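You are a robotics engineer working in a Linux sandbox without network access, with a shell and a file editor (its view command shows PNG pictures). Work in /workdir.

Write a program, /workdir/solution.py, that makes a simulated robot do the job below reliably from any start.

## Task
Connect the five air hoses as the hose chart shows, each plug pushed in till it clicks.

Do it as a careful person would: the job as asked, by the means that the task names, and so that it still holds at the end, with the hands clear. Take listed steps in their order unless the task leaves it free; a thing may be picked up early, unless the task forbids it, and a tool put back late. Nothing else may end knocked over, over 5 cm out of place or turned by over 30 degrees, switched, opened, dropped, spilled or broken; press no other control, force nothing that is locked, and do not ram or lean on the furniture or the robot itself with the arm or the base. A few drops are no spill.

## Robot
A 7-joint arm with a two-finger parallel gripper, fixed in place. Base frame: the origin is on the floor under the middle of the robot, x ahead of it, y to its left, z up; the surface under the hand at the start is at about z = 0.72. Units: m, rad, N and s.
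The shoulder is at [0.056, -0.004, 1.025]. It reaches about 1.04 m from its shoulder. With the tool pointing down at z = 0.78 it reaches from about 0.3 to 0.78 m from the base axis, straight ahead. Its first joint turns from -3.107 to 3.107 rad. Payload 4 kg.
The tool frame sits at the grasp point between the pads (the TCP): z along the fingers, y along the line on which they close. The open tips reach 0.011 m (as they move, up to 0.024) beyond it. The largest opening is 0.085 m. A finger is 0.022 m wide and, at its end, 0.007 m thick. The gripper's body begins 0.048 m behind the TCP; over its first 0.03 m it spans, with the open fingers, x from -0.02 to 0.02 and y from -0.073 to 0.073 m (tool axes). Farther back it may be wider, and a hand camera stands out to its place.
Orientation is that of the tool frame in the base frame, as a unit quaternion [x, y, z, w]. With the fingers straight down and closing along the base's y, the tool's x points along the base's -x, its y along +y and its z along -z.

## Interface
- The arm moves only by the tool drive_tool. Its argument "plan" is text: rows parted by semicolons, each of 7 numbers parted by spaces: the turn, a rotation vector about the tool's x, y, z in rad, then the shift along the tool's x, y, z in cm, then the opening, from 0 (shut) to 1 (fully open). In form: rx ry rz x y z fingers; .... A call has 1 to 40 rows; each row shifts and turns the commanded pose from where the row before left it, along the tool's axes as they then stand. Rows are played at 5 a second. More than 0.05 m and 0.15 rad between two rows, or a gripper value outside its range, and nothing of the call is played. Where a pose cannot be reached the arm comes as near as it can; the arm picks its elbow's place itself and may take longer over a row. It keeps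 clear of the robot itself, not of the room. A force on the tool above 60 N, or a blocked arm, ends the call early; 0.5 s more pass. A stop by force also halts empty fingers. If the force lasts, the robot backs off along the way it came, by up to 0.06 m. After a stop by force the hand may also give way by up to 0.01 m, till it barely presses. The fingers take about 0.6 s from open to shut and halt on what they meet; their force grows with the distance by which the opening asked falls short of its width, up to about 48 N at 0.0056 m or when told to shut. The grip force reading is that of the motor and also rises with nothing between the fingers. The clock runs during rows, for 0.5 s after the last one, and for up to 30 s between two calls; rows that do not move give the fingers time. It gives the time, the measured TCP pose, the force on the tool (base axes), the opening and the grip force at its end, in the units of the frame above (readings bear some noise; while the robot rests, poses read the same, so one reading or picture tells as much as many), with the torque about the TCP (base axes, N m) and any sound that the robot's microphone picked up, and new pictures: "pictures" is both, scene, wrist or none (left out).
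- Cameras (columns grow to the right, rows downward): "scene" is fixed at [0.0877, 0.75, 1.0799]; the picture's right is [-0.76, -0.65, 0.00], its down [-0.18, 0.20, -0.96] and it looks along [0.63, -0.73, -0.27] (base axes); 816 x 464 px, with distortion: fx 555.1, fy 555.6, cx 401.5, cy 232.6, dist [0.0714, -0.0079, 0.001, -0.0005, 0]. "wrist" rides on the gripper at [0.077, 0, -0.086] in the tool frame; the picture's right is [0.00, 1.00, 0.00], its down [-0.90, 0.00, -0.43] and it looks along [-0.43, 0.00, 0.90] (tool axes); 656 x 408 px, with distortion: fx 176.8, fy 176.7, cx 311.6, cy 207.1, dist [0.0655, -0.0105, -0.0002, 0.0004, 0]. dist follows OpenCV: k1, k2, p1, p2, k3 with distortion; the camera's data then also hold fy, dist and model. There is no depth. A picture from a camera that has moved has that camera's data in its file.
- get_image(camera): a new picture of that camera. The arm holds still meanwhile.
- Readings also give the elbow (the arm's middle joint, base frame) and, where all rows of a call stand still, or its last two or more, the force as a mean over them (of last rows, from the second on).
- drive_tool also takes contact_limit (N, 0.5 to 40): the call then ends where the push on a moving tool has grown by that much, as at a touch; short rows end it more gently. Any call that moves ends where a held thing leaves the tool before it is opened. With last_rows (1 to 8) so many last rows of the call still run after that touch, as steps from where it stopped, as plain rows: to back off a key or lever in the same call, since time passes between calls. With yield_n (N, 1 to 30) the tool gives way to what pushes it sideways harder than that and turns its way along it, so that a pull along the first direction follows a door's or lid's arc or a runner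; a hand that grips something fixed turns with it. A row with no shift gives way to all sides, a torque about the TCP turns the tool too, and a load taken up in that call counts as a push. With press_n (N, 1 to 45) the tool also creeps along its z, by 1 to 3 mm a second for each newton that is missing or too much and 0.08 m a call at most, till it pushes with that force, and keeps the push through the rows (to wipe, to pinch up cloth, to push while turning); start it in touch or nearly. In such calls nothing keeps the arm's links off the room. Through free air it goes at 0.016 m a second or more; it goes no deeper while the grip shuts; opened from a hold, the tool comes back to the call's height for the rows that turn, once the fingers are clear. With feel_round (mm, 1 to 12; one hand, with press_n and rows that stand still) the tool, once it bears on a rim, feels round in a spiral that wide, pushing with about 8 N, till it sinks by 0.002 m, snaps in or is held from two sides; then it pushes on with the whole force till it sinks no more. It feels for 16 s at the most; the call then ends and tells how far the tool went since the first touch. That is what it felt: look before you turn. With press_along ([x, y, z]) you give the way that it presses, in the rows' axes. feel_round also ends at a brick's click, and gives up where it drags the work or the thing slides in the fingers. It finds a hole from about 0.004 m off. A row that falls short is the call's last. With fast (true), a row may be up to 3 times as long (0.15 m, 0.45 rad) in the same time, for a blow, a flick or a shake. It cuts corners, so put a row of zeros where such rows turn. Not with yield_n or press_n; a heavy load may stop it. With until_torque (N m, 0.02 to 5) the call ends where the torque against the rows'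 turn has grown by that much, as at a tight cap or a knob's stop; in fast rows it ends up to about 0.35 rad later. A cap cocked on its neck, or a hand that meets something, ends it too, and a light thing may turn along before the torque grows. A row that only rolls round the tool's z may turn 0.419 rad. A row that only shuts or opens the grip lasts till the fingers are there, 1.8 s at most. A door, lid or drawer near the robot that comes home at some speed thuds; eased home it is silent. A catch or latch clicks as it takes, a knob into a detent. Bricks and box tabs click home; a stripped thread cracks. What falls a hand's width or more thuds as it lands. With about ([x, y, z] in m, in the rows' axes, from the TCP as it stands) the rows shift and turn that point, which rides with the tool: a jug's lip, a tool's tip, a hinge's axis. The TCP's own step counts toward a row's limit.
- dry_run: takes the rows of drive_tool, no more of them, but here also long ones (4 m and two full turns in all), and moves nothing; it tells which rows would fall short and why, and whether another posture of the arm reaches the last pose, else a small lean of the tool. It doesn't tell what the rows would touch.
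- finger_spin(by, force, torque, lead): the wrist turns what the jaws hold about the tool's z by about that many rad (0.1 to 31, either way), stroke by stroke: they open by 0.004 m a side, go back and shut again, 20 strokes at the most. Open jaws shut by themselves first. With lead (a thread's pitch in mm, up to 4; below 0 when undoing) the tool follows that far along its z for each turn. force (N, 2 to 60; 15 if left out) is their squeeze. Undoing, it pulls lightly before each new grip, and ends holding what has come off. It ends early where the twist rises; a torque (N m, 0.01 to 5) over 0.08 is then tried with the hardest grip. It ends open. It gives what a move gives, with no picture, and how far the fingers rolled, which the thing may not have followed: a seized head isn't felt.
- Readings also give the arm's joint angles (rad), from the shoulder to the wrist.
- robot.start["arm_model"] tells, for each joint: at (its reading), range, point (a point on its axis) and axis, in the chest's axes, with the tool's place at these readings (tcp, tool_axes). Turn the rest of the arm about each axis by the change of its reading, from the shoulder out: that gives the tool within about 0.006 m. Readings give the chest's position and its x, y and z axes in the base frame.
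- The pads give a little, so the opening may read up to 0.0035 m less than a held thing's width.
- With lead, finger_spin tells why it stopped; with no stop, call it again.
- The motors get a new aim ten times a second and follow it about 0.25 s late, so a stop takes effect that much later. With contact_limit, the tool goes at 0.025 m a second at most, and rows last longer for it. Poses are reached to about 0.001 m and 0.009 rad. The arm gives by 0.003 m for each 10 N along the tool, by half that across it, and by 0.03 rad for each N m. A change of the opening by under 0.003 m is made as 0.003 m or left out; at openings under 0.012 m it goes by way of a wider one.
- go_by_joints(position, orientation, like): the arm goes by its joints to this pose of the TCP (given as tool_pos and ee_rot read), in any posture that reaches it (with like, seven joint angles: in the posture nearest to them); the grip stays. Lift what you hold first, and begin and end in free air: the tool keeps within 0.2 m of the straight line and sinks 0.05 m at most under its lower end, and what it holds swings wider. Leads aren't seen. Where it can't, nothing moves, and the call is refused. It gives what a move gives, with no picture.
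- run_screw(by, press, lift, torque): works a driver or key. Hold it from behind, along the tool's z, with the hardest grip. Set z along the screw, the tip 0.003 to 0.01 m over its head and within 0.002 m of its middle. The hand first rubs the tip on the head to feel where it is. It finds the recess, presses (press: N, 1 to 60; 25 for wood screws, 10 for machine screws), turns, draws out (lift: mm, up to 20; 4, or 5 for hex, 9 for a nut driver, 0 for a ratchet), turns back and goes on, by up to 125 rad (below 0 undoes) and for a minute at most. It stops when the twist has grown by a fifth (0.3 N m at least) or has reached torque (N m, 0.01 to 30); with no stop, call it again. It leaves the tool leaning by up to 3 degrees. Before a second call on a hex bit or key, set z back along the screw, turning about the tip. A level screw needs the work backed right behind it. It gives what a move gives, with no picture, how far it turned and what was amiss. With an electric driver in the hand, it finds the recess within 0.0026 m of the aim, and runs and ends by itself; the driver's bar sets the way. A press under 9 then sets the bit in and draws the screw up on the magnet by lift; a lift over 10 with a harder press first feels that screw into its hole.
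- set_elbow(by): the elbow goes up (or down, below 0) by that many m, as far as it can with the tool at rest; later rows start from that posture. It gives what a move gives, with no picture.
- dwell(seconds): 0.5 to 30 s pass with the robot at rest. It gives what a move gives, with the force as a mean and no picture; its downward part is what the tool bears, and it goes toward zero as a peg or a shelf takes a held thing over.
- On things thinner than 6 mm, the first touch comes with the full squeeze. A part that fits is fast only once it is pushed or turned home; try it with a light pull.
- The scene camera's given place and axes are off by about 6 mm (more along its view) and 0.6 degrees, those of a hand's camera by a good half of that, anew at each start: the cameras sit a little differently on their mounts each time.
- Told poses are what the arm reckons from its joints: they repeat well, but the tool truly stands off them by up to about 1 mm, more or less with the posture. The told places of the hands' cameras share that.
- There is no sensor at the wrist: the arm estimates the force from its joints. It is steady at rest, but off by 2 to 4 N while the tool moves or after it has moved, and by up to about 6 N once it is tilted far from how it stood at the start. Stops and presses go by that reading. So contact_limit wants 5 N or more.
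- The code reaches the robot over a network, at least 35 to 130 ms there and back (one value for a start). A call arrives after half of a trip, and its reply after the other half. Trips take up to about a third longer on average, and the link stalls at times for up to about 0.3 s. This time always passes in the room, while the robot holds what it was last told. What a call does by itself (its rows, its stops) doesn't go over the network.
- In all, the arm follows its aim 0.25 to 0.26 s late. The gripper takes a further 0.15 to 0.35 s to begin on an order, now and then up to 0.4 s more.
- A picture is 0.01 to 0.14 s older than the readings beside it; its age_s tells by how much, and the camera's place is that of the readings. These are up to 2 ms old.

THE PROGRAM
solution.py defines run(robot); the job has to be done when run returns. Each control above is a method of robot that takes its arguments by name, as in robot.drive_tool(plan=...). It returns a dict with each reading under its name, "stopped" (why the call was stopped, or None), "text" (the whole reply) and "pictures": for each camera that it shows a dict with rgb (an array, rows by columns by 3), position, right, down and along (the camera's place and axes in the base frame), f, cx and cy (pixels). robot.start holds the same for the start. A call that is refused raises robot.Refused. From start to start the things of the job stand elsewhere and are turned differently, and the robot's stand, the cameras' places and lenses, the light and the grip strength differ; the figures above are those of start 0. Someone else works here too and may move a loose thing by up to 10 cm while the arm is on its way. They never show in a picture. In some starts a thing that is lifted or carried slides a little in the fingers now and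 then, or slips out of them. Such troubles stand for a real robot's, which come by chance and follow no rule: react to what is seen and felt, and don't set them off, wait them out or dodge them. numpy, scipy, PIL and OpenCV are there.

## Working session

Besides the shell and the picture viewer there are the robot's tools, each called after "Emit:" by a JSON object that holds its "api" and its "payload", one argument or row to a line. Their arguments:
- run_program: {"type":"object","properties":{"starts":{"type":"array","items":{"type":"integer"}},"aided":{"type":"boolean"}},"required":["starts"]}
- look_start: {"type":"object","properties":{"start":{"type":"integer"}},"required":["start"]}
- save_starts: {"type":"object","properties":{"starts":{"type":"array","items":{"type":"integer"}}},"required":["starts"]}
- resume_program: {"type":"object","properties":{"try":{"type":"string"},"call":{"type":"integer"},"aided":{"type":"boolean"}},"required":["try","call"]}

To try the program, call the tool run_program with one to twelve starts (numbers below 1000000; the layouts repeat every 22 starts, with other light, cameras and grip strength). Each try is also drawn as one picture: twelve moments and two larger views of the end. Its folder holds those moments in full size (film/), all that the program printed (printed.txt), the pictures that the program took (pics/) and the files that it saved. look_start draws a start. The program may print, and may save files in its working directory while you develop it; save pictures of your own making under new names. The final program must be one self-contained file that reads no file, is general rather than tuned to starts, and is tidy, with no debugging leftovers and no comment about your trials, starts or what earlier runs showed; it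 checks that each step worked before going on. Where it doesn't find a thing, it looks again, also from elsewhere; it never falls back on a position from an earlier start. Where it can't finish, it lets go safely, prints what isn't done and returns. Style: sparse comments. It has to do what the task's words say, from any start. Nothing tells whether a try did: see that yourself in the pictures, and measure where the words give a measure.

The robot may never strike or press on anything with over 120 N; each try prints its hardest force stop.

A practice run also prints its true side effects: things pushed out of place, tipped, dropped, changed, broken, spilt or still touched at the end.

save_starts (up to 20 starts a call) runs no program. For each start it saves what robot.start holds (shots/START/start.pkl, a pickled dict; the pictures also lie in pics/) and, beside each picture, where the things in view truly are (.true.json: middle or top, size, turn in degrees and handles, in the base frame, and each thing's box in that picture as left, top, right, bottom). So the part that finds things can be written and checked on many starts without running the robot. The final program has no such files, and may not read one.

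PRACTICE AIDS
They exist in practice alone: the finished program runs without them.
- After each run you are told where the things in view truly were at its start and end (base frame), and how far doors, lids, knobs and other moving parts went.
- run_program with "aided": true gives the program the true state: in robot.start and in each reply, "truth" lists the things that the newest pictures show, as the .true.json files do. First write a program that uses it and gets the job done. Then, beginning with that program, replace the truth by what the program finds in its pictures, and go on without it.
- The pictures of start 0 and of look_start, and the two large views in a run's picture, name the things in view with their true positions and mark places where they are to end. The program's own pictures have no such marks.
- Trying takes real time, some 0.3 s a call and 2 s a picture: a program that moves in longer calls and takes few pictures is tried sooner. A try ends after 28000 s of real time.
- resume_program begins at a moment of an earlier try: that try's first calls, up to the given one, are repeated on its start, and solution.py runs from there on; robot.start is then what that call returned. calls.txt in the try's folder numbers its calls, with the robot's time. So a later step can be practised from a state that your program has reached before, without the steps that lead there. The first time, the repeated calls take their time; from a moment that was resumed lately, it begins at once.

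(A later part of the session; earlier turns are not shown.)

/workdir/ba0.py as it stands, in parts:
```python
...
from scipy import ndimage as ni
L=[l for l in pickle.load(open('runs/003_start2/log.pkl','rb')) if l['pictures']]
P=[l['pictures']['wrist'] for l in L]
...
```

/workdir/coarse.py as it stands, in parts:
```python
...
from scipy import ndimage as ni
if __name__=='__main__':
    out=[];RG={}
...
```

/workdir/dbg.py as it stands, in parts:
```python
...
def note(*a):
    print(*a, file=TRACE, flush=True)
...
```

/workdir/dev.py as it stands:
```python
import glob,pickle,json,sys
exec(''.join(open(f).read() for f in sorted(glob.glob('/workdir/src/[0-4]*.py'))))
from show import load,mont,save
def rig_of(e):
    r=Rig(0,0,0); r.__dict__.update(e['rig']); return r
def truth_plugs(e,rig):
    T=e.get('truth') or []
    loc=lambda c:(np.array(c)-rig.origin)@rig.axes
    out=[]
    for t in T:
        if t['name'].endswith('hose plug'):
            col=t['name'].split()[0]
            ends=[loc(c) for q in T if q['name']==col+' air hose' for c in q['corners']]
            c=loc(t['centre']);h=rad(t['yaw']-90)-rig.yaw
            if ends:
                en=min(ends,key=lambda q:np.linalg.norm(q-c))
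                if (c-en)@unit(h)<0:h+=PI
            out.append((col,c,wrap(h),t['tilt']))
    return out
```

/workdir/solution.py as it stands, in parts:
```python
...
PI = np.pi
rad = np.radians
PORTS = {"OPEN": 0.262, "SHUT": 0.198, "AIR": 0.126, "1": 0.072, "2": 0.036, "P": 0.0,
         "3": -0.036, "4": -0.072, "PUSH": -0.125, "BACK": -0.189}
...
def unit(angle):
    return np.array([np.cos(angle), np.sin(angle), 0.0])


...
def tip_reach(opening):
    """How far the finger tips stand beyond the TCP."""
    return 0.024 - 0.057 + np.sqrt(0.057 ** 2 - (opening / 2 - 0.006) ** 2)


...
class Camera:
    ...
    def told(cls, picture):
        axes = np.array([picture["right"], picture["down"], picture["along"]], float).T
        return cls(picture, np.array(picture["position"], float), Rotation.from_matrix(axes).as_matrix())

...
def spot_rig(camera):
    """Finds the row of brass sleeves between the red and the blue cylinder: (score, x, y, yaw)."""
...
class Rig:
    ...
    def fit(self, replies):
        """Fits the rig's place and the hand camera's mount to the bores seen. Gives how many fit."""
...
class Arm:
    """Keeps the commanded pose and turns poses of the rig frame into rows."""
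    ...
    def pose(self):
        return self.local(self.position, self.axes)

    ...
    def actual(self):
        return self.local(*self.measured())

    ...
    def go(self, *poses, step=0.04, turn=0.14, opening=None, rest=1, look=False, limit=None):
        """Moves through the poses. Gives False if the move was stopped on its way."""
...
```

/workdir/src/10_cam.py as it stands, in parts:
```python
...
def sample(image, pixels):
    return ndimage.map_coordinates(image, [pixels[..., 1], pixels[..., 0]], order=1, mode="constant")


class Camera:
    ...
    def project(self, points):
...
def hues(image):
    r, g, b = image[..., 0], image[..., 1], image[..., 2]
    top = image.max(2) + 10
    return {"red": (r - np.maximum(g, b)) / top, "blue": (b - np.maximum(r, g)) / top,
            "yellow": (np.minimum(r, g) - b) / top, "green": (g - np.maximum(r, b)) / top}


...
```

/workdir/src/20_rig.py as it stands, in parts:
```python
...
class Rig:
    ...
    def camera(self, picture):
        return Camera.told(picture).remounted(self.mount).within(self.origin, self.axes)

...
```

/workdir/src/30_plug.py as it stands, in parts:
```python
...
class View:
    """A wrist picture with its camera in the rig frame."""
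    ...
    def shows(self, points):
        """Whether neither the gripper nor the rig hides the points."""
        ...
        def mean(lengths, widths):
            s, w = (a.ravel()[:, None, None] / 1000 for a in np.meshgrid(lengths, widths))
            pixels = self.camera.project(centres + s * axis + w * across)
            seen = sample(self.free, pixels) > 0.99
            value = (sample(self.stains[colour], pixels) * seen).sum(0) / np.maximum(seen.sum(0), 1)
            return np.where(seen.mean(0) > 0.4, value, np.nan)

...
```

```bash
cd /workdir; cat > exp2.py <<'EOF'


def survey(arm):
    score, x, y, yaw = spot_rig(Camera.told(arm.reply["pictures"]["wrist"]))
    arm.rig = Rig(x, y, yaw)
    flip = arm.pose[3] < -PI
    way = lambda a: -2 * PI - rad(a) if flip else rad(a)
    arm.go((-0.06, 0.03, 1.0, arm.pose[3]), (-0.06, 0.03, 0.92, way(-25)), look=True)
    score, x, y, yaw = spot_rig(Camera.told(arm.reply["pictures"]["wrist"]))
    note(score, x, y, yaw)
    arm.rig = Rig(x, y, yaw)
    replies = []
    tour = [(-0.055, 0.22, 0.785, -10), (-0.045, 0.12, 0.83, -20), (-0.06, 0.02, 0.785, -35), (-0.09, -0.1, 0.785, -90), (-0.09, 0.15, 0.785, -90),
            (-0.09, 0.15, 0.785, -270), (-0.09, -0.1, 0.785, -270), (-0.06, 0.08, 0.785, -325), (-0.045, -0.03, 0.83, -340), (-0.055, -0.15, 0.785, -350)]
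    for u, v, z, a in tour[::-1] if flip else tour:
        arm.go((u, v, z, rad(a)), look=True)
        replies.append(arm.reply)
    n = arm.rig.fit(replies)
    note(n, arm.rig.table, arm.rig.mount.round(4), arm.rig.origin, arm.rig.yaw, np.round(np.array(list(arm.rig.sides.values())) - list(PORTS.values()), 4))
    arm.go((-0.08, 0.03, 0.80, way(-270)), (-0.08, 0.03, 0.752, way(-270)), opening=0.015, step=0.025)
    arm.go((-0.08, 0.03, 0.736, way(-270)), step=0.001, limit=6)
    note('touch', arm.actual[2] - tip_reach(0.015))
    arm.go((-0.08, 0.03, 0.80, way(-270)))


def run(robot):
    arm = Arm(robot)
    survey(arm)
    for v in (0.36, -0.29):
        arm.go(np.r_[arm.pose[:2], 0.95, arm.pose[3]], (-0.02, v, 0.98, -PI), opening=0.085, look=True)
        arm.go((-0.09, v, 0.87, -PI), look=True)
        T = arm.reply["truth"]
        loc = lambda c: (np.array(c) - arm.rig.origin) @ arm.rig.axes
        for t in T:
            if t["name"].endswith("hose plug") and loc(t["centre"])[0] < 0.05 and loc(t["centre"])[1] * v > 0:
                c = loc(t["centre"]); h = rad(t["yaw"] - 90) - arm.rig.yaw
                h = -PI + (h + PI / 2) % PI - PI / 2
                g = c - 0.007 * unit(h)
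                arm.go((*g[:2], 0.81, h), opening=0.04, look=True)
EOF
cat src/[0-4]*.py exp2.py dbg.py > solution.py
```

```text
(no output)
```

Emit:
{"api": "run_program", "payload": {
  "starts": [0,1,3,5,6,8,10,11,13,17,20,21],
  "aided": true
}}

```text
start 0: the program ran to its end; ended at 57 s after 23 calls; force stops 0; side effects: none; picture: runs/009_start0/film.png
truly, at the start (base frame, m): black air hose middle [0.699, 0.413, 0.724]; black hose plug middle [0.561, 0.422, 0.727], turned -93.0 degrees; black hose plug middle [0.837, 0.407, 0.727], turned 87.0 degrees; yellow air hose middle [0.715, 0.296, 0.724]; yellow hose plug middle [0.57, 0.265, 0.727], turned -79.0 degrees; yellow hose plug middle [0.861, 0.324, 0.727], turned 101.0 degrees; red air hose middle [0.646, 0.358, 0.724]; red hose plug middle [0.497, 0.352, 0.727], turned -88.0 degrees; red hose plug middle [0.794, 0.365, 0.727], turned 92.0 degrees; green air hose middle [0.746, -0.281, 0.724]; green hose plug middle [0.613, -0.243, 0.727], turned -106.0 degrees; blue air hose middle [0.614, -0.312, 0.726]; blue hose plug middle [0.49, -0.373, 0.728], turned -65.0 degrees
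truly, at the end (base frame, m): black air hose middle [0.699, 0.413, 0.724]; black hose plug middle [0.561, 0.422, 0.727], turned -93.0 degrees; black hose plug middle [0.837, 0.407, 0.727], turned 87.0 degrees; yellow air hose middle [0.715, 0.296, 0.724]; yellow hose plug middle [0.57, 0.265, 0.727], turned -79.0 degrees; yellow hose plug middle [0.861, 0.324, 0.727], turned 101.0 degrees; red air hose middle [0.646, 0.358, 0.724]; red hose plug middle [0.497, 0.352, 0.727], turned -88.0 degrees; red hose plug middle [0.794, 0.365, 0.727], turned 92.0 degrees; green air hose middle [0.746, -0.281, 0.724]; green hose plug middle [0.613, -0.243, 0.727], turned -106.0 degrees; blue air hose middle [0.614, -0.312, 0.726]; blue hose plug middle [0.49, -0.373, 0.728], turned -65.0 degrees
truly, parts that move: card tray right inner wall turns from 90 (shut) to 0 (open) degrees: 0 at the start, 0 to 0 on the way, 0 at the end; card tray right wall top turns from 90 (shut) to 0 (open) degrees: 0 at the start, 0 to 0 on the way, 0 at the end; card tray right outer wall turns from 90 (shut) to 0 (open) degrees: 0 at the start, 0 to 0 on the way, 0 at the end; card tray right front ear turns from 90 (shut) to 0 (open) degrees: 0 at the start, 0 to 0 on the way, 0 at the end

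start 1: the program ran to its end; ended at 62 s after 24 calls; force stops 0; side effects: none; picture: runs/009_start1/film.png
truly, at the start (base frame, m): black air hose middle [0.112, 0.637, 0.724]; black hose plug middle [0.016, 0.538, 0.727], turned -44.0 degrees; black hose plug middle [0.206, 0.739, 0.727], turned 137.0 degrees; yellow air hose middle [0.225, 0.601, 0.73]; yellow hose plug middle [0.122, 0.494, 0.728], turned -59.0 degrees; yellow hose plug middle [0.32, 0.716, 0.728], turned 146.0 degrees; red air hose middle [0.134, 0.507, 0.727]; red hose plug middle [0.206, 0.379, 0.728], turned -162.0 degrees; red hose plug middle [0.031, 0.611, 0.728], turned 47.0 degrees; green air hose middle [0.735, 0.177, 0.724]; green hose plug middle [0.643, 0.073, 0.727], turned -42.0 degrees; green hose plug middle [0.826, 0.281, 0.727], turned 139.0 degrees; blue air hose middle [0.69, 0.118, 0.729]; blue hose plug middle [0.57, 0.047, 0.727], turned 122.0 degrees; blue hose plug middle [0.81, 0.187, 0.727], turned -62.0 degrees
truly, at the end (base frame, m): black air hose middle [0.112, 0.637, 0.724]; black hose plug middle [0.016, 0.538, 0.727], turned -44.0 degrees; black hose plug middle [0.206, 0.739, 0.727], turned 137.0 degrees; yellow air hose middle [0.225, 0.601, 0.73]; yellow hose plug middle [0.122, 0.494, 0.728], turned -59.0 degrees; red air hose middle [0.134, 0.507, 0.727]; red hose plug middle [0.206, 0.379, 0.728], turned -162.0 degrees; red hose plug middle [0.031, 0.611, 0.728], turned 47.0 degrees; green air hose middle [0.735, 0.177, 0.724]; green hose plug middle [0.643, 0.073, 0.727], turned -42.0 degrees; green hose plug middle [0.826, 0.281, 0.727], turned 139.0 degrees; blue air hose middle [0.69, 0.118, 0.729]; blue hose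 plug middle [0.57, 0.047, 0.727], turned 122.0 degrees; blue hose plug middle [0.81, 0.187, 0.727], turned -62.0 degrees
truly, parts that move: card tray right inner wall turns from 90 (shut) to 0 (open) degrees: 0 at the start, 0 to 0 on the way, 0 at the end; card tray right wall top turns from 90 (shut) to 0 (open) degrees: 0 at the start, 0 to 0 on the way, 0 at the end; card tray right front ear turns from 90 (shut) to 0 (open) degrees: 0 at the start, 0 to 0 on the way, 0 at the end

start 3: the program ran to its end; ended at 55 s after 23 calls; force stops 0; side effects: none; picture: runs/009_start3/film.png
truly, at the start (base frame, m): black air hose middle [0.249, 0.735, 0.727]; black hose plug middle [0.127, 0.67, 0.728], turned -63.0 degrees; black hose plug middle [0.37, 0.803, 0.728], turned 119.0 degrees; yellow air hose middle [0.245, 0.732, 0.724]; yellow hose plug middle [0.179, 0.6, 0.727], turned -30.0 degrees; yellow hose plug middle [0.305, 0.868, 0.727], turned 158.0 degrees; red air hose middle [0.164, 0.724, 0.724]; red hose plug middle [0.097, 0.592, 0.727], turned -30.0 degrees; red hose plug middle [0.217, 0.863, 0.727], turned 162.0 degrees; green air hose middle [0.739, 0.291, 0.724]; green hose plug middle [0.672, 0.17, 0.727], turned -29.0 degrees; green hose plug middle [0.806, 0.413, 0.727], turned 152.0 degrees; blue air hose middle [0.69, 0.23, 0.727]; blue hose plug middle [0.572, 0.158, 0.728], turned -55.0 degrees; blue hose plug middle [0.816, 0.288, 0.728], turned 111.0 degrees; hose chart middle [0.534, 0.614, 0.853], turned -38.0 degrees
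truly, at the end (base frame, m): black air hose middle [0.249, 0.735, 0.727]; black hose plug middle [0.127, 0.67, 0.728], turned -63.0 degrees; black hose plug middle [0.37, 0.803, 0.728], turned 119.0 degrees; yellow air hose middle [0.245, 0.732, 0.724]; yellow hose plug middle [0.179, 0.6, 0.727], turned -30.0 degrees; yellow hose plug middle [0.305, 0.868, 0.727], turned 158.0 degrees; red air hose middle [0.164, 0.724, 0.724]; red hose plug middle [0.097, 0.592, 0.727], turned -30.0 degrees; red hose plug middle [0.217, 0.863, 0.727], turned 162.0 degrees; green air hose middle [0.739, 0.291, 0.724]; green hose plug middle [0.672, 0.17, 0.727], turned -29.0 degrees; green hose plug middle [0.806, 0.413, 0.727], turned 152.0 degrees; blue air hose middle [0.69, 0.23, 0.727]; blue hose plug middle [0.572, 0.158, 0.728], turned -55.0 degrees; blue hose plug middle [0.816, 0.288, 0.728], turned 111.0 degrees; hose chart middle [0.534, 0.614, 0.853], turned -38.0 degrees
truly, parts that move: card tray right inner wall turns from 90 (shut) to 0 (open) degrees: 0 at the start, 0 to 0 on the way, 0 at the end

start 5: the program ran to its end; ended at 56 s after 23 calls; force stops 0; side effects: none; picture: runs/009_start5/film.png
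truly, at the start (base frame, m): black air hose middle [0.217, 0.573, 0.724]; black hose plug middle [0.118, 0.476, 0.727], turned -46.0 degrees; black hose plug middle [0.315, 0.671, 0.727], turned 133.0 degrees; yellow air hose middle [0.251, 0.449, 0.725]; yellow hose plug middle [0.13, 0.363, 0.727], turned -53.0 degrees; yellow hose plug middle [0.378, 0.526, 0.728], turned 120.0 degrees; red air hose middle [0.244, 0.48, 0.726]; red hose plug middle [0.21, 0.336, 0.728], turned 168.0 degrees; red hose plug middle [0.287, 0.623, 0.728], turned -19.0 degrees; green air hose middle [0.744, 0.015, 0.724]; green hose plug middle [0.655, -0.091, 0.727], turned -40.0 degrees; green hose plug middle [0.833, 0.122, 0.727], turned 140.0 degrees; blue air hose middle [0.737, 0.102, 0.724]; blue hose plug middle [0.652, -0.007, 0.727], turned -37.0 degrees; blue hose plug middle [0.82, 0.213, 0.727], turned 143.0 degrees
truly, at the end (base frame, m): black air hose middle [0.217, 0.573, 0.724]; black hose plug middle [0.118, 0.476, 0.727], turned -46.0 degrees; black hose plug middle [0.315, 0.671, 0.727], turned 133.0 degrees; yellow air hose middle [0.251, 0.449, 0.725]; yellow hose plug middle [0.13, 0.363, 0.727], turned -53.0 degrees; yellow hose plug middle [0.378, 0.526, 0.728], turned 120.0 degrees; red air hose middle [0.244, 0.48, 0.726]; red hose plug middle [0.21, 0.336, 0.728], turned 168.0 degrees; red hose plug middle [0.287, 0.623, 0.728], turned -19.0 degrees; green air hose middle [0.744, 0.015, 0.724]; green hose plug middle [0.655, -0.091, 0.727], turned -40.0 degrees; green hose plug middle [0.833, 0.122, 0.727], turned 140.0 degrees; blue air hose middle [0.737, 0.102, 0.724]; blue hose plug middle [0.652, -0.007, 0.727], turned -37.0 degrees; blue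 hose plug middle [0.82, 0.213, 0.727], turned 143.0 degrees; hose chart middle [0.621, 0.365, 0.853], turned -48.0 degrees
truly, parts that move: card tray right inner wall turns from 90 (shut) to 0 (open) degrees: 0 at the start, 0 to 0 on the way, 0 at the end

start 6: the program ran to its end; ended at 55 s after 23 calls; force stops 0; side effects: none; picture: runs/009_start6/film.png
truly, at the start (base frame, m): black air hose middle [0.532, 0.24, 0.727]; black hose plug middle [0.408, 0.299, 0.728], turned -120.0 degrees; black hose plug middle [0.665, 0.203, 0.728], turned 80.0 degrees; yellow air hose middle [0.452, 0.159, 0.724]; yellow hose plug middle [0.305, 0.145, 0.727], turned -85.0 degrees; yellow hose plug middle [0.6, 0.173, 0.727], turned 95.0 degrees; red air hose middle [0.455, 0.247, 0.724]; red hose plug middle [0.308, 0.225, 0.727], turned -81.0 degrees; red hose plug middle [0.602, 0.269, 0.727], turned 98.0 degrees; green air hose middle [0.465, -0.439, 0.727]; green hose plug middle [0.336, -0.491, 0.728], turned -68.0 degrees; green hose plug middle [0.593, -0.386, 0.728], turned 112.0 degrees; blue air hose middle [0.476, -0.446, 0.724]; blue hose plug middle [0.34, -0.417, 0.727], turned -101.0 degrees; blue hose plug middle [0.612, -0.471, 0.727], turned 79.0 degrees; hose chart middle [0.656, -0.136, 0.853], turned -87.0 degrees
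truly, at the end (base frame, m): black hose plug middle [0.665, 0.203, 0.728], turned 80.0 degrees; green air hose middle [0.465, -0.439, 0.727]; green hose plug middle [0.336, -0.491, 0.728], turned -68.0 degrees; green hose plug middle [0.593, -0.386, 0.728], turned 112.0 degrees; blue air hose middle [0.476, -0.446, 0.724]; blue hose plug middle [0.34, -0.417, 0.727], turned -101.0 degrees; blue hose plug middle [0.612, -0.471, 0.727], turned 79.0 degrees; hose chart middle [0.656, -0.136, 0.853], turned -87.0 degrees
truly, parts that move: card tray right inner wall turns from 90 (shut) to 0 (open) degrees: 0 at the start, 0 to 0 on the way, 0 at the end; card tray right front ear turns from 90 (shut) to 0 (open) degrees: 0 at the start, 0 to 0 on the way, 0 at the end

start 8: the program ran to its end; ended at 55 s after 23 calls; force stops 0; side effects: none; picture: runs/009_start8/film.png
truly, at the start (base frame, m): black air hose middle [0.702, 0.439, 0.724]; black hose plug middle [0.571, 0.485, 0.727], turned -108.0 degrees; black hose plug middle [0.833, 0.394, 0.727], turned 70.0 degrees; yellow air hose middle [0.619, 0.364, 0.724]; yellow hose plug middle [0.47, 0.369, 0.727], turned -92.0 degrees; yellow hose plug middle [0.767, 0.357, 0.727], turned 88.0 degrees; red air hose middle [0.633, 0.375, 0.727]; red hose plug middle [0.49, 0.419, 0.728], turned -106.0 degrees; red hose plug middle [0.771, 0.323, 0.728], turned 68.0 degrees; green air hose middle [0.71, -0.187, 0.724]; green hose plug middle [0.572, -0.199, 0.727], turned -85.0 degrees; green hose plug middle [0.848, -0.176, 0.727], turned 95.0 degrees; blue air hose middle [0.618, -0.233, 0.724]; blue hose plug middle [0.48, -0.221, 0.727], turned -94.0 degrees; blue hose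 plug middle [0.756, -0.242, 0.727], turned 86.0 degrees
truly, at the end (base frame, m): black air hose middle [0.702, 0.439, 0.724]; black hose plug middle [0.571, 0.485, 0.727], turned -108.0 degrees; black hose plug middle [0.833, 0.394, 0.727], turned 70.0 degrees; yellow air hose middle [0.619, 0.364, 0.724]; yellow hose plug middle [0.47, 0.369, 0.727], turned -92.0 degrees; yellow hose plug middle [0.767, 0.357, 0.727], turned 88.0 degrees; red air hose middle [0.633, 0.375, 0.727]; red hose plug middle [0.49, 0.419, 0.728], turned -106.0 degrees; red hose plug middle [0.771, 0.323, 0.728], turned 68.0 degrees; green air hose middle [0.71, -0.187, 0.724]; green hose plug middle [0.572, -0.199, 0.727], turned -85.0 degrees; green hose plug middle [0.848, -0.176, 0.727], turned 95.0 degrees; blue air hose middle [0.618, -0.233, 0.724]; blue hose plug middle [0.48, -0.221, 0.727], turned -94.0 degrees
truly, parts that move: card tray right inner wall turns from 90 (shut) to 0 (open) degrees: 0 at the start, 0 to 0 on the way, 0 at the end; card tray right wall top turns from 90 (shut) to 0 (open) degrees: 0 at the start, 0 to 0 on the way, 0 at the end; card tray right front ear turns from 90 (shut) to 0 (open) degrees: 0 at the start, 0 to 0 on the way, 0 at the end

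start 10: the program ran to its end; ended at 56 s after 23 calls; force stops 0; side effects: none; picture: runs/009_start10/film.png
truly, at the start (base frame, m): black air hose middle [0.432, 0.319, 0.724]; black hose plug middle [0.293, 0.324, 0.727], turned -92.0 degrees; black hose plug middle [0.57, 0.315, 0.727], turned 88.0 degrees; yellow air hose middle [0.553, 0.242, 0.724]; yellow hose plug middle [0.415, 0.189, 0.727], turned -70.0 degrees; yellow hose plug middle [0.692, 0.294, 0.727], turned 110.0 degrees; red air hose middle [0.579, 0.206, 0.728]; red hose plug middle [0.436, 0.249, 0.728], turned 73.0 degrees; red hose plug middle [0.723, 0.168, 0.727], turned -106.0 degrees; green air hose middle [0.508, -0.461, 0.724]; green hose plug middle [0.369, -0.46, 0.727], turned -90.0 degrees; green hose plug middle [0.646, -0.461, 0.727], turned 90.0 degrees; blue air hose middle [0.454, -0.391, 0.724]; blue hose plug middle [0.315, -0.393, 0.727], turned -89.0 degrees; blue hose plug middle [0.592, -0.386, 0.727], turned 91.0 degrees; hose chart middle [0.766, -0.178, 0.853], turned -88.0 degrees
truly, at the end (base frame, m): black air hose middle [0.432, 0.319, 0.724]; black hose plug middle [0.293, 0.324, 0.727], turned -92.0 degrees; yellow air hose middle [0.553, 0.242, 0.724]; yellow hose plug middle [0.415, 0.189, 0.727], turned -70.0 degrees; red hose plug middle [0.436, 0.249, 0.728], turned 73.0 degrees; green air hose middle [0.508, -0.461, 0.724]; green hose plug middle [0.369, -0.46, 0.727], turned -90.0 degrees; green hose plug middle [0.646, -0.461, 0.727], turned 90.0 degrees; blue air hose middle [0.454, -0.391, 0.724]; blue hose plug middle [0.315, -0.393, 0.727], turned -89.0 degrees; blue hose plug middle [0.592, -0.386, 0.727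], turned 91.0 degrees
truly, parts that move: card tray right inner wall turns from 90 (shut) to 0 (open) degrees: 0 at the start, 0 to 0 on the way, 0 at the end

start 11: the program ran to its end; ended at 55 s after 23 calls; force stops 0; side effects: none; picture: runs/009_start11/film.png
truly, at the start (base frame, m): black air hose middle [0.196, 0.591, 0.724]; black hose plug middle [0.128, 0.47, 0.727], turned -29.0 degrees; black hose plug middle [0.261, 0.713, 0.727], turned 153.0 degrees; yellow air hose middle [0.248, 0.522, 0.724]; yellow hose plug middle [0.13, 0.431, 0.727], turned -52.0 degrees; yellow hose plug middle [0.366, 0.613, 0.727], turned 128.0 degrees; red air hose middle [0.233, 0.635, 0.729]; red hose plug middle [0.093, 0.585, 0.727], turned 111.0 degrees; red hose plug middle [0.37, 0.692, 0.728], turned -73.0 degrees; green air hose middle [0.702, 0.042, 0.724]; green hose plug middle [0.602, -0.053, 0.727], turned -49.0 degrees; green hose plug middle [0.793, 0.146, 0.727], turned 141.0 degrees; blue air hose middle [0.707, 0.159, 0.724]; blue hose plug middle [0.591, 0.084, 0.727], turned -61.0 degrees; blue hose plug middle [0.81, 0.25, 0.727], turned 135.0 degrees; hose chart middle [0.632, 0.47, 0.853], turned -41.0 degrees
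truly, at the end (base frame, m): black air hose middle [0.196, 0.591, 0.724]; black hose plug middle [0.128, 0.47, 0.727], turned -29.0 degrees; black hose plug middle [0.261, 0.713, 0.727], turned 153.0 degrees; yellow air hose middle [0.248, 0.522, 0.724]; yellow hose plug middle [0.13, 0.431, 0.727], turned -52.0 degrees; yellow hose plug middle [0.366, 0.613, 0.727], turned 128.0 degrees; red air hose middle [0.233, 0.635, 0.729]; red hose plug middle [0.093, 0.585, 0.727], turned 111.0 degrees; red hose plug middle [0.37, 0.692, 0.728], turned -73.0 degrees; green air hose middle [0.702, 0.042, 0.724]; green hose plug middle [0.602, -0.053, 0.727], turned -49.0 degrees; green hose plug middle [0.793, 0.146, 0.727], turned 141.0 degrees; blue air hose middle [0.707, 0.159, 0.724]; blue hose plug middle [0.591, 0.084, 0.727], turned -61.0 degrees; blue hose plug middle [0.81, 0.25, 0.727], turned 135.0 degrees; hose chart middle [0.632, 0.47, 0.853], turned -41.0 degrees
truly, parts that move: card tray right inner wall turns from 90 (shut) to 0 (open) degrees: 0 at the start, 0 to 0 on the way, 0 at the end

start 13: the program ran to its end; ended at 56 s after 23 calls; force stops 0; side effects: none; picture: runs/009_start13/film.png
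truly, at the start (base frame, m): black air hose middle [0.259, 0.583, 0.727]; black hose plug middle [0.13, 0.535, 0.727], turned -72.0 degrees; black hose plug middle [0.382, 0.647, 0.728], turned 120.0 degrees; yellow air hose middle [0.363, 0.555, 0.724]; yellow hose plug middle [0.251, 0.459, 0.727], turned -52.0 degrees; yellow hose plug middle [0.47, 0.659, 0.727], turned 137.0 degrees; red air hose middle [0.229, 0.553, 0.724]; red hose plug middle [0.149, 0.428, 0.727], turned -34.0 degrees; red hose plug middle [0.312, 0.675, 0.727], turned 144.0 degrees; green air hose middle [0.741, 0.052, 0.724]; green hose plug middle [0.643, -0.046, 0.727], turned -45.0 degrees; green hose plug middle [0.838, 0.151, 0.727], turned 135.0 degrees; blue air hose middle [0.739, 0.114, 0.724]; blue hose plug middle [0.638, 0.018, 0.727], turned -46.0 degrees
truly, at the end (base frame, m): black air hose middle [0.259, 0.583, 0.727]; black hose plug middle [0.13, 0.535, 0.727], turned -72.0 degrees; black hose plug middle [0.382, 0.647, 0.728], turned 120.0 degrees; yellow air hose middle [0.363, 0.555, 0.724]; yellow hose plug middle [0.251, 0.459, 0.727], turned -52.0 degrees; yellow hose plug middle [0.47, 0.659, 0.727], turned 137.0 degrees; red air hose middle [0.229, 0.553, 0.724]; red hose plug middle [0.149, 0.428, 0.727], turned -34.0 degrees; red hose plug middle [0.312, 0.675, 0.727], turned 144.0 degrees; green air hose middle [0.741, 0.052, 0.724]; green hose plug middle [0.643, -0.046, 0.727], turned -45.0 degrees; green hose plug middle [0.838, 0.151, 0.727], turned 135.0 degrees; blue air hose middle [0.739, 0.114, 0.724]; blue hose plug middle [0.638, 0.018, 0.727], turned -46.0 degrees; hose chart middle [0.613, 0.377, 0.853], turned -41.0 degrees
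truly, parts that move: card tray right inner wall turns from 90 (shut) to 0 (open) degrees: 0 at the start, 0 to 0 on the way, 0 at the end; card tray right wall top turns from 90 (shut) to 0 (open) degrees: 0 at the start, 0 to 0 on the way, 0 at the end

start 17: the program ran to its end; ended at 55 s after 23 calls; force stops 0; side effects: none; picture: runs/009_start17/film.png
truly, at the start (base frame, m): black air hose middle [0.218, 0.604, 0.726]; black hose plug middle [0.113, 0.516, 0.728], turned -56.0 degrees; black hose plug middle [0.31, 0.707, 0.727], turned 142.0 degrees; yellow air hose middle [0.165, 0.547, 0.726]; yellow hose plug middle [0.045, 0.46, 0.727], turned -51.0 degrees; yellow hose plug middle [0.291, 0.626, 0.728], turned 122.0 degrees; red air hose middle [0.115, 0.584, 0.724]; red hose plug middle [0.001, 0.489, 0.727], turned -50.0 degrees; red hose plug middle [0.229, 0.68, 0.727], turned 130.0 degrees; green air hose middle [0.652, 0.195, 0.732]; green hose plug middle [0.525, 0.14, 0.727], turned 110.0 degrees; green hose plug middle [0.779, 0.251, 0.727], turned -62.0 degrees; blue air hose middle [0.581, 0.101, 0.724]; blue hose plug middle [0.491, -0.004, 0.727], turned -42.0 degrees; blue hose plug middle [0.663, 0.212, 0.727], turned 144.0 degrees; hose chart middle [0.535, 0.538, 0.853], turned -27.0 degrees
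truly, at the end (base frame, m): black air hose middle [0.218, 0.604, 0.726]; black hose plug middle [0.113, 0.516, 0.728], turned -56.0 degrees; yellow air hose middle [0.165, 0.547, 0.726]; yellow hose plug middle [0.045, 0.46, 0.727], turned -51.0 degrees; red air hose middle [0.115, 0.584, 0.724]; red hose plug middle [0.001, 0.489, 0.727], turned -50.0 degrees; red hose plug middle [0.229, 0.68, 0.727], turned 130.0 degrees; green air hose middle [0.652, 0.195, 0.732]; green hose plug middle [0.525, 0.14, 0.727], turned 110.0 degrees; green hose plug middle [0.779, 0.251, 0.727], turned -62.0 degrees; blue air hose middle [0.581, 0.101, 0.724]; blue hose plug middle [0.491, -0.004, 0.727], turned -42.0 degrees; blue hose plug middle [0.663, 0.212, 0.727], turned 144.0 degrees
truly, parts that move: card tray right inner wall turns from 90 (shut) to 0 (open) degrees: 0 at the start, 0 to 0 on the way, 0 at the end; card tray right wall top turns from 90 (shut) to 0 (open) degrees: 0 at the start, 0 to 0 on the way, 0 at the end; card tray right front ear turns from 90 (shut) to 0 (open) degrees: 0 at the start, 0 to 0 on the way, 0 at the end; card tray right outer wall turns from 90 (shut) to 0 (open) degrees: 0 at the start, 0 to 0 on the way, 0 at the end

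start 20: the program ran to its end; ended at 57 s after 23 calls; force stops 0; side effects: none; picture: runs/009_start20/film.png
truly, at the start (base frame, m): black air hose middle [0.507, 0.413, 0.724]; black hose plug middle [0.369, 0.427, 0.727], turned -95.0 degrees; black hose plug middle [0.645, 0.402, 0.727], turned 85.0 degrees; yellow air hose middle [0.491, 0.28, 0.724]; yellow hose plug middle [0.346, 0.312, 0.727], turned -102.0 degrees; yellow hose plug middle [0.634, 0.24, 0.727], turned 73.0 degrees; red air hose middle [0.52, 0.366, 0.724]; red hose plug middle [0.371, 0.372, 0.727], turned -92.0 degrees; red hose plug middle [0.668, 0.361, 0.727], turned 88.0 degrees; green air hose middle [0.487, -0.343, 0.724]; green hose plug middle [0.349, -0.344, 0.727], turned -90.0 degrees; green hose plug middle [0.626, -0.342, 0.727], turned 90.0 degrees; blue air hose middle [0.435, -0.184, 0.724]; blue hose plug middle [0.299, -0.214, 0.727], turned -73.0 degrees; blue hose plug middle [0.572, -0.174, 0.727], turned 89.0 degrees
truly, at the end (base frame, m): black air hose middle [0.507, 0.413, 0.724]; black hose plug middle [0.645, 0.402, 0.727], turned 85.0 degrees; yellow air hose middle [0.491, 0.28, 0.724]; yellow hose plug middle [0.634, 0.24, 0.727], turned 73.0 degrees; red air hose middle [0.52, 0.366, 0.724]; red hose plug middle [0.668, 0.361, 0.727], turned 88.0 degrees; green air hose middle [0.487, -0.343, 0.724]; green hose plug middle [0.349, -0.344, 0.727], turned -90.0 degrees; green hose plug middle [0.626, -0.342, 0.727], turned 90.0 degrees; blue air hose middle [0.435, -0.184, 0.724]; blue hose plug middle [0.299, -0.214, 0.727], turned -73.0 degrees; blue hose plug middle [0.572, -0.174, 0.727], turned 89.0 degrees;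 hose chart middle [0.727, -0.104, 0.853], turned -90.0 degrees
truly, parts that move: card tray right inner wall turns from 90 (shut) to 0 (open) degrees: 0 at the start, 0 to 0 on the way, 0 at the end

start 21: the program ran to its end; ended at 56 s after 23 calls; force stops 0; side effects: none; picture: runs/009_start21/film.png
truly, at the start (base frame, m): black air hose middle [0.697, 0.419, 0.724]; black hose plug middle [0.579, 0.49, 0.727], turned -125.0 degrees; black hose plug middle [0.825, 0.368, 0.727], turned 71.0 degrees; yellow air hose middle [0.643, 0.411, 0.727]; yellow hose plug middle [0.504, 0.358, 0.728], turned -68.0 degrees; yellow hose plug middle [0.784, 0.457, 0.727], turned 108.0 degrees; red air hose middle [0.595, 0.327, 0.724]; red hose plug middle [0.447, 0.324, 0.727], turned -89.0 degrees; red hose plug middle [0.744, 0.33, 0.727], turned 91.0 degrees; green air hose middle [0.597, -0.324, 0.724]; green hose plug middle [0.459, -0.318, 0.727], turned -93.0 degrees; green hose plug middle [0.736, -0.33, 0.727], turned 87.0 degrees; blue air hose middle [0.575, -0.169, 0.724]; blue hose plug middle [0.441, -0.132, 0.727], turned -105.0 degrees; blue hose plug middle [0.709, -0.203, 0.727], turned 75.0 degrees
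truly, at the end (base frame, m): black air hose middle [0.697, 0.419, 0.724]; black hose plug middle [0.579, 0.49, 0.727], turned -125.0 degrees; black hose plug middle [0.825, 0.368, 0.727], turned 71.0 degrees; yellow air hose middle [0.643, 0.411, 0.727]; yellow hose plug middle [0.504, 0.358, 0.728], turned -68.0 degrees; yellow hose plug middle [0.784, 0.457, 0.727], turned 108.0 degrees; red air hose middle [0.595, 0.327, 0.724]; red hose plug middle [0.447, 0.324, 0.727], turned -89.0 degrees; red hose plug middle [0.744, 0.33, 0.727], turned 91.0 degrees; green air hose middle [0.597, -0.324, 0.724]; green hose plug middle [0.459, -0.318, 0.727], turned -93.0 degrees; green hose plug middle [0.736, -0.33, 0.727], turned 87.0 degrees; blue air hose middle [0.575, -0.169, 0.724]; blue hose plug middle [0.441, -0.132, 0.727], turned -105.0 degrees
truly, parts that move: card tray right inner wall turns from 90 (shut) to 0 (open) degrees: 0 at the start, 0 to 0 on the way, 0 at the end; card tray right wall top turns from 90 (shut) to 0 (open) degrees: 0 at the start, 0 to 0 on the way, 0 at the end
```

```bash
cd /workdir; cat > show.py <<'EOF'
import sys,glob
import numpy as np, cv2, pickle
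def save(n,im): cv2.imwrite(n,np.ascontiguousarray(im[...,::-1]))
def mont(a,n):
    h=max(i.shape[0] for i in a);w=max(i.shape[1] for i in a)
    a=[np.pad(i,((0,h-i.shape[0]),(0,w-i.shape[1]),(0,0))) for i in a]
    while len(a)%n: a.append(a[0]*0)
    return np.vstack([np.hstack(a[k:k+n]) for k in range(0,len(a),n)])
def folder(run):
    r,_,s=str(run).partition('.')
    return glob.glob(f'/workdir/runs/{int(r):03d}_start{s or "*"}')[0]
def load(run):
    L=pickle.load(open(folder(run)+'/log.pkl','rb'))
    for i,l in enumerate(L):
        for p in l['pictures'].values():
            if p['rgb'] is None: p['rgb']=cv2.imdecode(p['png'],1)
    return {l.get('n',i):l for i,l in enumerate(L)}
if __name__=='__main__':
    L=load(sys.argv[1])
    n=int(sys.argv[2]);out=[]
    for s in sys.argv[3:]:
        if '.' in s: L=load(s); continue
        im=L[int(s[1:])]['pictures']['scene' if s[0]=='s' else 'wrist']['rgb'].copy()
        if s[0]=='z': im=cv2.resize(im[170:320,232:392],None,fx=2.5,fy=2.5,interpolation=cv2.INTER_CUBIC)
        elif s[0]=='h': im=cv2.resize(im[:340],None,fx=0.7,fy=0.7,interpolation=cv2.INTER_AREA)
        elif s[0]=='c': im=im[:340,80:540].copy()
        else: im=cv2.resize(im,(656,int(656*im.shape[0]/im.shape[1])),interpolation=cv2.INTER_AREA)
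        im=(255*(im/255)**0.75).astype(np.uint8)
        cv2.putText(im,s,(5,20),0,0.7,(255,255,0),2);out.append(im)
    save('v/a.png',mont(out,n))
EOF
for s in 0 1 3 5 6 8 10 11 13 17 20 21; do echo "== $s $(grep -E '^[0-9]+ 0\.7|touch' runs/009_start$s/trace.txt | cut -c1-40 | tr '\n' ' ')"; grep -E "reach|stopped" runs/009_start$s/trace.txt | grep -v "as much as" | cut -c1-150; done; cut -c1-100 runs/009_start6/trace.txt
python3 show.py 9.20 3 c15 c16 c20 c21 c22 c23
```

```text
== 0 31 0.7205333102263586 [-0.0001 -0.0008   touch 0.7205197402603323 
== 1 31 0.7204888600900169 [ 0.0008  0.0006   touch 0.7203197402603321 
== 3 32 0.7214041519344587 [-0.0029  0.0006   touch 0.7199197402603322 
== 5 27 0.7228370764819767 [ 0.0005  0.0002   touch 0.7203197402603322 
== 6 32 0.7185776924993525 [-0.0042  0.0018 - touch 0.7204197402603322 
== 8 33 0.7201555973137953 [-0.0013 -0.0011 - touch 0.7204197402603322 
== 10 30 0.7211279262501818 [ 0.0048  0.0012   touch 0.7201197402603323 
== 11 31 0.7229535291485549 [-0.0025 -0.0012   touch 0.7204197402603322 
== 13 28 0.7218665197495835 [ 0.0007 -0.0013   touch 0.7202197402603321 
== 17 32 0.7213678920937484 [-0.0008  0.0006   touch 0.7202197402603322 
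== 20 33 0.7208272609993742 [ 0.0005 -0.0031   touch 0.7202197402603322 
== 21 34 0.7192105802758275 [ 0.0017  0.0027   touch 0.7201197402603321 
1 3s survey [-0.0601 0.0297 0.9199] -25 -0 -0 w85.3 F[0 -2 -1] q7 2.1 PIC
2.438113212585449 0.438 -0.15399999999999997 0.0
2 6s survey [-0.0554 0.2200 0.7843] -10 -0 0 w85.3 F[0 -0 -1] q7 1.5 PIC
3 7s survey [-0.0462 0.1201 0.8296] -20 -0 0 w85.3 F[0 1 -1] q7 1.8 PIC
4 8s survey [-0.0607 0.0198 0.7847] -35 0 0 w85.3 F[0 -1 1] q7 1.7 PIC
5 10s survey [-0.0900 -0.1003 0.7847] -90 -0 -0 w85.3 F[1 2 -0] q7 1.3 PIC
6 13s survey [-0.0908 0.1498 0.7850] -90 -0 -0 w85.3 F[0 -0 -1] q7 0.4 PIC
7 18s survey [-0.0900 0.1497 0.7852] 90 0 0 w85.3 F[2 -1 -1] q7 -2.1 PIC
8 20s survey [-0.0908 -0.1003 0.7847] 90 0 0 w85.3 F[1 1 -0] q7 -1.4 PIC
9 22s survey [-0.0606 0.0801 0.7849] 35 -0 -0 w85.3 F[2 0 -0] q7 -2.5 PIC
10 24s survey [-0.0457 -0.0305 0.8295] 20 0 -0 w85.3 F[0 -1 -1] q7 -2.4 PIC
11 25s survey [-0.0560 -0.1503 0.7850] 10 -0 0 w85.3 F[1 -0 0] q7 -2.3 PIC
32 0.7185776924993525 [-0.0042  0.0018 -0.0005  0.0028  0.0013  0.0012] [ 0.43253162 -0.15856272  0.
 -0.0001]
12 31s survey [-0.0804 0.0306 0.7523] 90 -0 0 w15.3 F[0 1 -0] q7 -1.8 
13 34s survey [-0.0806 0.0305 0.7444] 90 -0 0 w15.3 F[0 -1 -1] q7 -1.8  stopped in row 12: the force
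touch 0.7204197402603322
14 35s survey [-0.0801 0.0298 0.7997] 90 -0 0 w15.3 F[0 -1 -1] q7 -1.6 
15 39s <module> [-0.0201 0.3606 0.9798] 180 -0 0 w85.3 F[0 -0 0] q7 -1.0 PIC
16 40s <module> [-0.0903 0.3596 0.8695] 180 -0 0 w85.3 F[1 0 -0] q7 -1.2 PIC
17 42s <module> [-0.0185 0.4541 0.8097] 150 0 -0 w39.4 F[1 0 -1] q7 -1.7 PIC
18 44s <module> [-0.1216 0.3043 0.8101] -175 0 -0 w39.4 F[1 0 -0] q7 -1.3 PIC
19 45s <module> [-0.1178 0.3847 0.8099] -171 0 -0 w39.4 F[0 0 0] q7 -1.4 PIC
20 50s <module> [-0.0207 -0.2905 0.9799] -180 0 0 w85.3 F[-0 -0 -0] q7 0.4 PIC
21 52s <module> [-0.0909 -0.2899 0.8703] -180 -0 0 w85.3 F[-0 -1 0] q7 0.4 PIC
22 53s <module> [-0.0908 -0.3295 0.8100] -158 -0 0 w39.4 F[0 -0 -1] q7 0.8 PIC
23 55s <module> [-0.0865 -0.2599 0.8101] 169 -0 0 w39.4 F[2 -1 -1] q7 0.1 PIC
```

View /workdir/v/a.png

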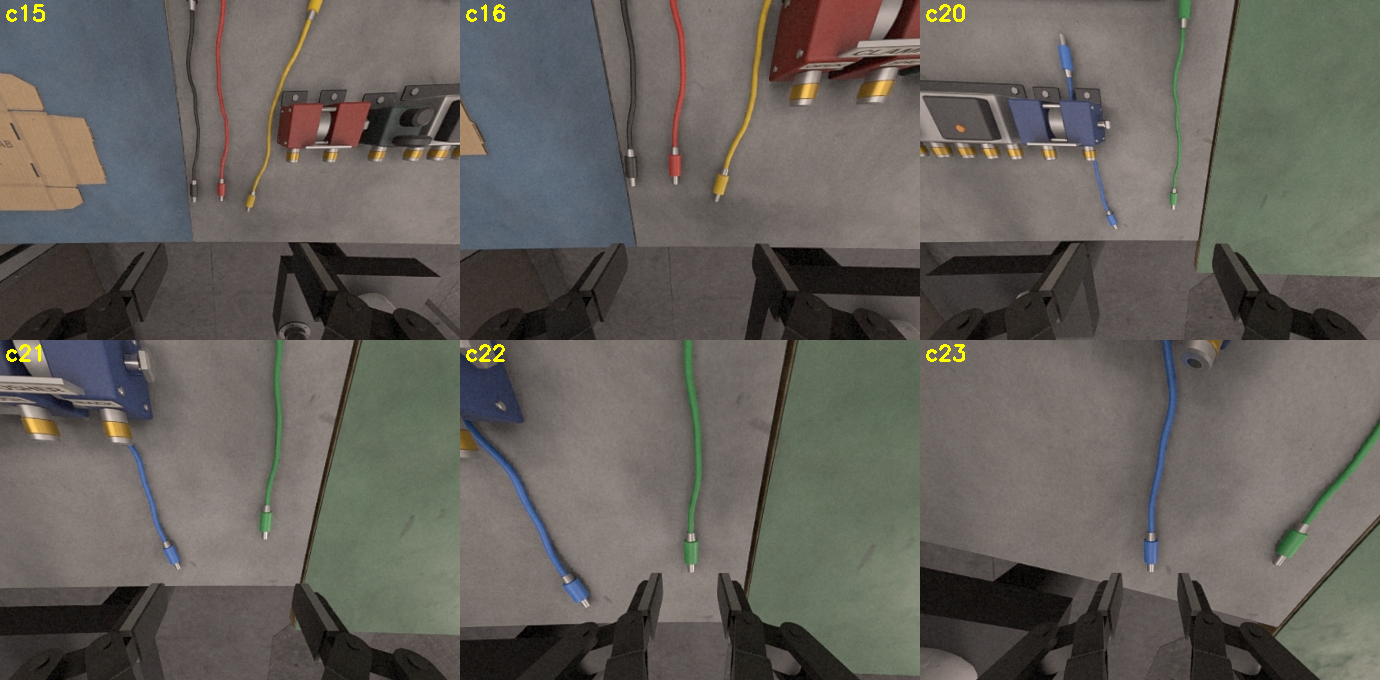

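```bash
cd /workdir; python3 - <<'EOF'
from show import *
L=load('9.20')
a=[L[5]['pictures']['wrist']['rgb'][0:330,330:656],L[8]['pictures']['wrist']['rgb'][0:330,0:326],L[11]['pictures']['wrist']['rgb'][110:340,150:470],L[20]['pictures']['wrist']['rgb'][20:200,140:320]]
a=[cv2.resize(i,None,fx=520/i.shape[0],fy=520/i.shape[0],interpolation=cv2.INTER_CUBIC) for i in a]
save('v/a.png',(255*(mont(a,2)/255)**0.65).astype(np.uint8))
EOF
```

```text
(no output)
```

View /workdir/v/a.png

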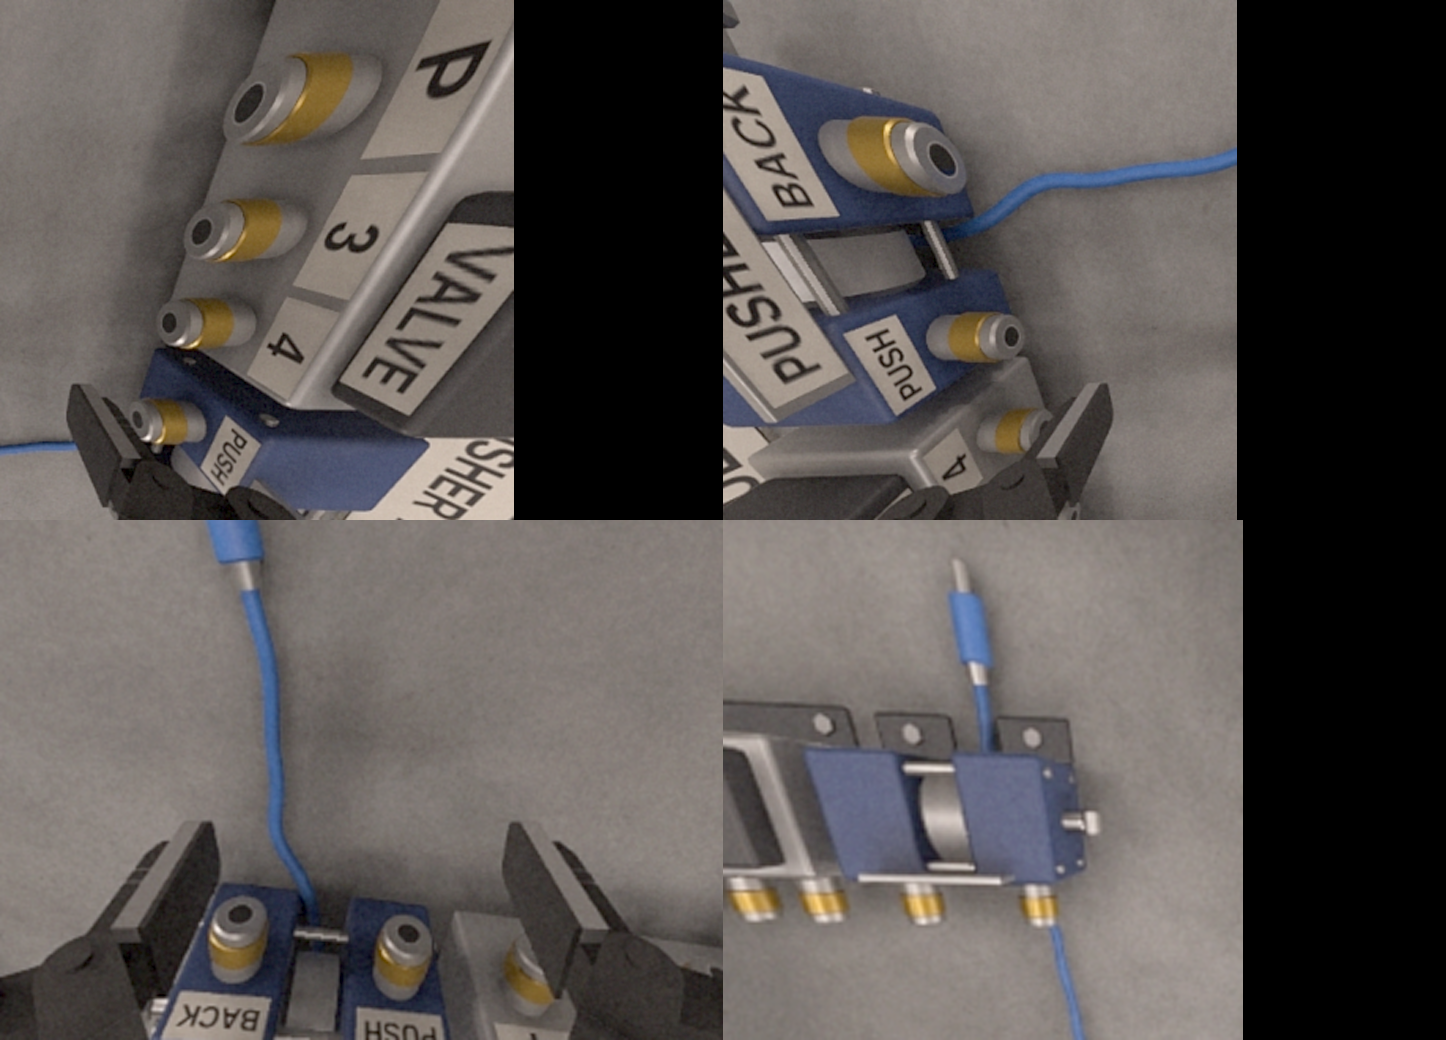

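```bash
cd /workdir; cat > t2.py <<'EOF'
from dev import *
out=[]
for s,n in (('9.0',16),('9.1',16),('9.3',16),('9.5',16),('9.6',17),('9.8',16),('9.10',16),('9.11',16),('9.13',16),('9.17',16),('9.21',16),('9.21',17)):
    e=load(s)[n];rig=rig_of(e);V=View(e,rig)
    im=np.clip(V.image*110/np.median(V.image[100:200,280:400]),0,255).astype(np.uint8)[:260,150:450]
    out.append(im)
save('v/a.png',cv2.resize(mont(out,4),None,fx=1.3,fy=1.3))
for s in (0,1,3,5,6,8,10,11,13,17,20,21):
    L=load(f'9.{s}');r={}
    for n in (16,21,22):
        e=L[n];rig=rig_of(e);V=View(e,rig);H=hues(V.image)
        for col,c,h,t in truth_plugs(e,rig):
            px=V.camera.project(c+np.array([-.01,-.004,.002])[:,None]*unit(h))
            if c[0]<0.03 and V.shows(c[None])[0] and np.linalg.norm(c-V.camera.position)<0.3:
                bg=np.median(V.image.max(2)[V.free>0][::5])
                r[col]=sample(H[col],px).mean() if col!='black' else sample(V.image.max(2),px).mean()/np.median(sample(V.image.max(2),V.camera.project(c+np.array([[.04,0,0],[-.04,0,0],[0,.02,0],[0,-.02,0],[0,-.03,0]]))))
    e=L[15];V=View(e,rig_of(e));b=sample(hues(V.image)['blue'],V.camera.project(np.array([[-.1,.52,.72]])))[0]
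    e=L[len(L)-3];V=View(e,rig_of(e));g=sample(hues(V.image)['green'],V.camera.project(np.array([[0,-.45,.72]])))[0]
    print(s,{k:round(float(v),2) for k,v in sorted(r.items())},'tables %.2f %.2f'%(b,g))
EOF
python3 t2.py
```

```text
0 {'black': 0.77, 'blue': 0.38, 'green': 0.34, 'red': 0.55, 'yellow': 0.52} tables 0.16 0.13
1 {'black': 0.65, 'blue': 0.39, 'green': 0.32, 'red': 0.58, 'yellow': 0.52} tables 0.18 0.13
3 {'black': 0.72, 'blue': 0.4, 'green': 0.37, 'red': 0.56, 'yellow': 0.49} tables 0.16 0.13
5 {'black': 0.74, 'blue': 0.4, 'green': 0.34, 'red': 0.51, 'yellow': 0.5} tables 0.17 0.13
6 {'black': 0.68, 'blue': 0.39, 'green': 0.35, 'red': 0.53, 'yellow': 0.52} tables 0.18 0.12
8 {'black': 0.7, 'blue': 0.34, 'green': 0.32, 'red': 0.54, 'yellow': 0.49} tables 0.16 0.15
10 {'black': 0.68, 'blue': 0.39, 'green': 0.35, 'red': 0.55, 'yellow': 0.49} tables 0.17 0.13
11 {'black': 0.87, 'blue': 0.42, 'green': 0.29, 'red': 0.54, 'yellow': 0.48} tables 0.17 0.13
13 {'black': 0.9, 'blue': 0.42, 'green': 0.34, 'red': 0.57, 'yellow': 0.54} tables 0.17 0.15
17 {'black': 0.66, 'blue': 0.38, 'green': 0.35, 'red': 0.57, 'yellow': 0.49} tables 0.17 0.14
20 {'black': 0.82, 'blue': 0.39, 'green': 0.33, 'red': 0.54, 'yellow': 0.51} tables 0.16 0.14
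21 {'black': 0.68, 'blue': 0.38, 'green': 0.35, 'red': 0.58, 'yellow': 0.51} tables 0.17 0.15
```

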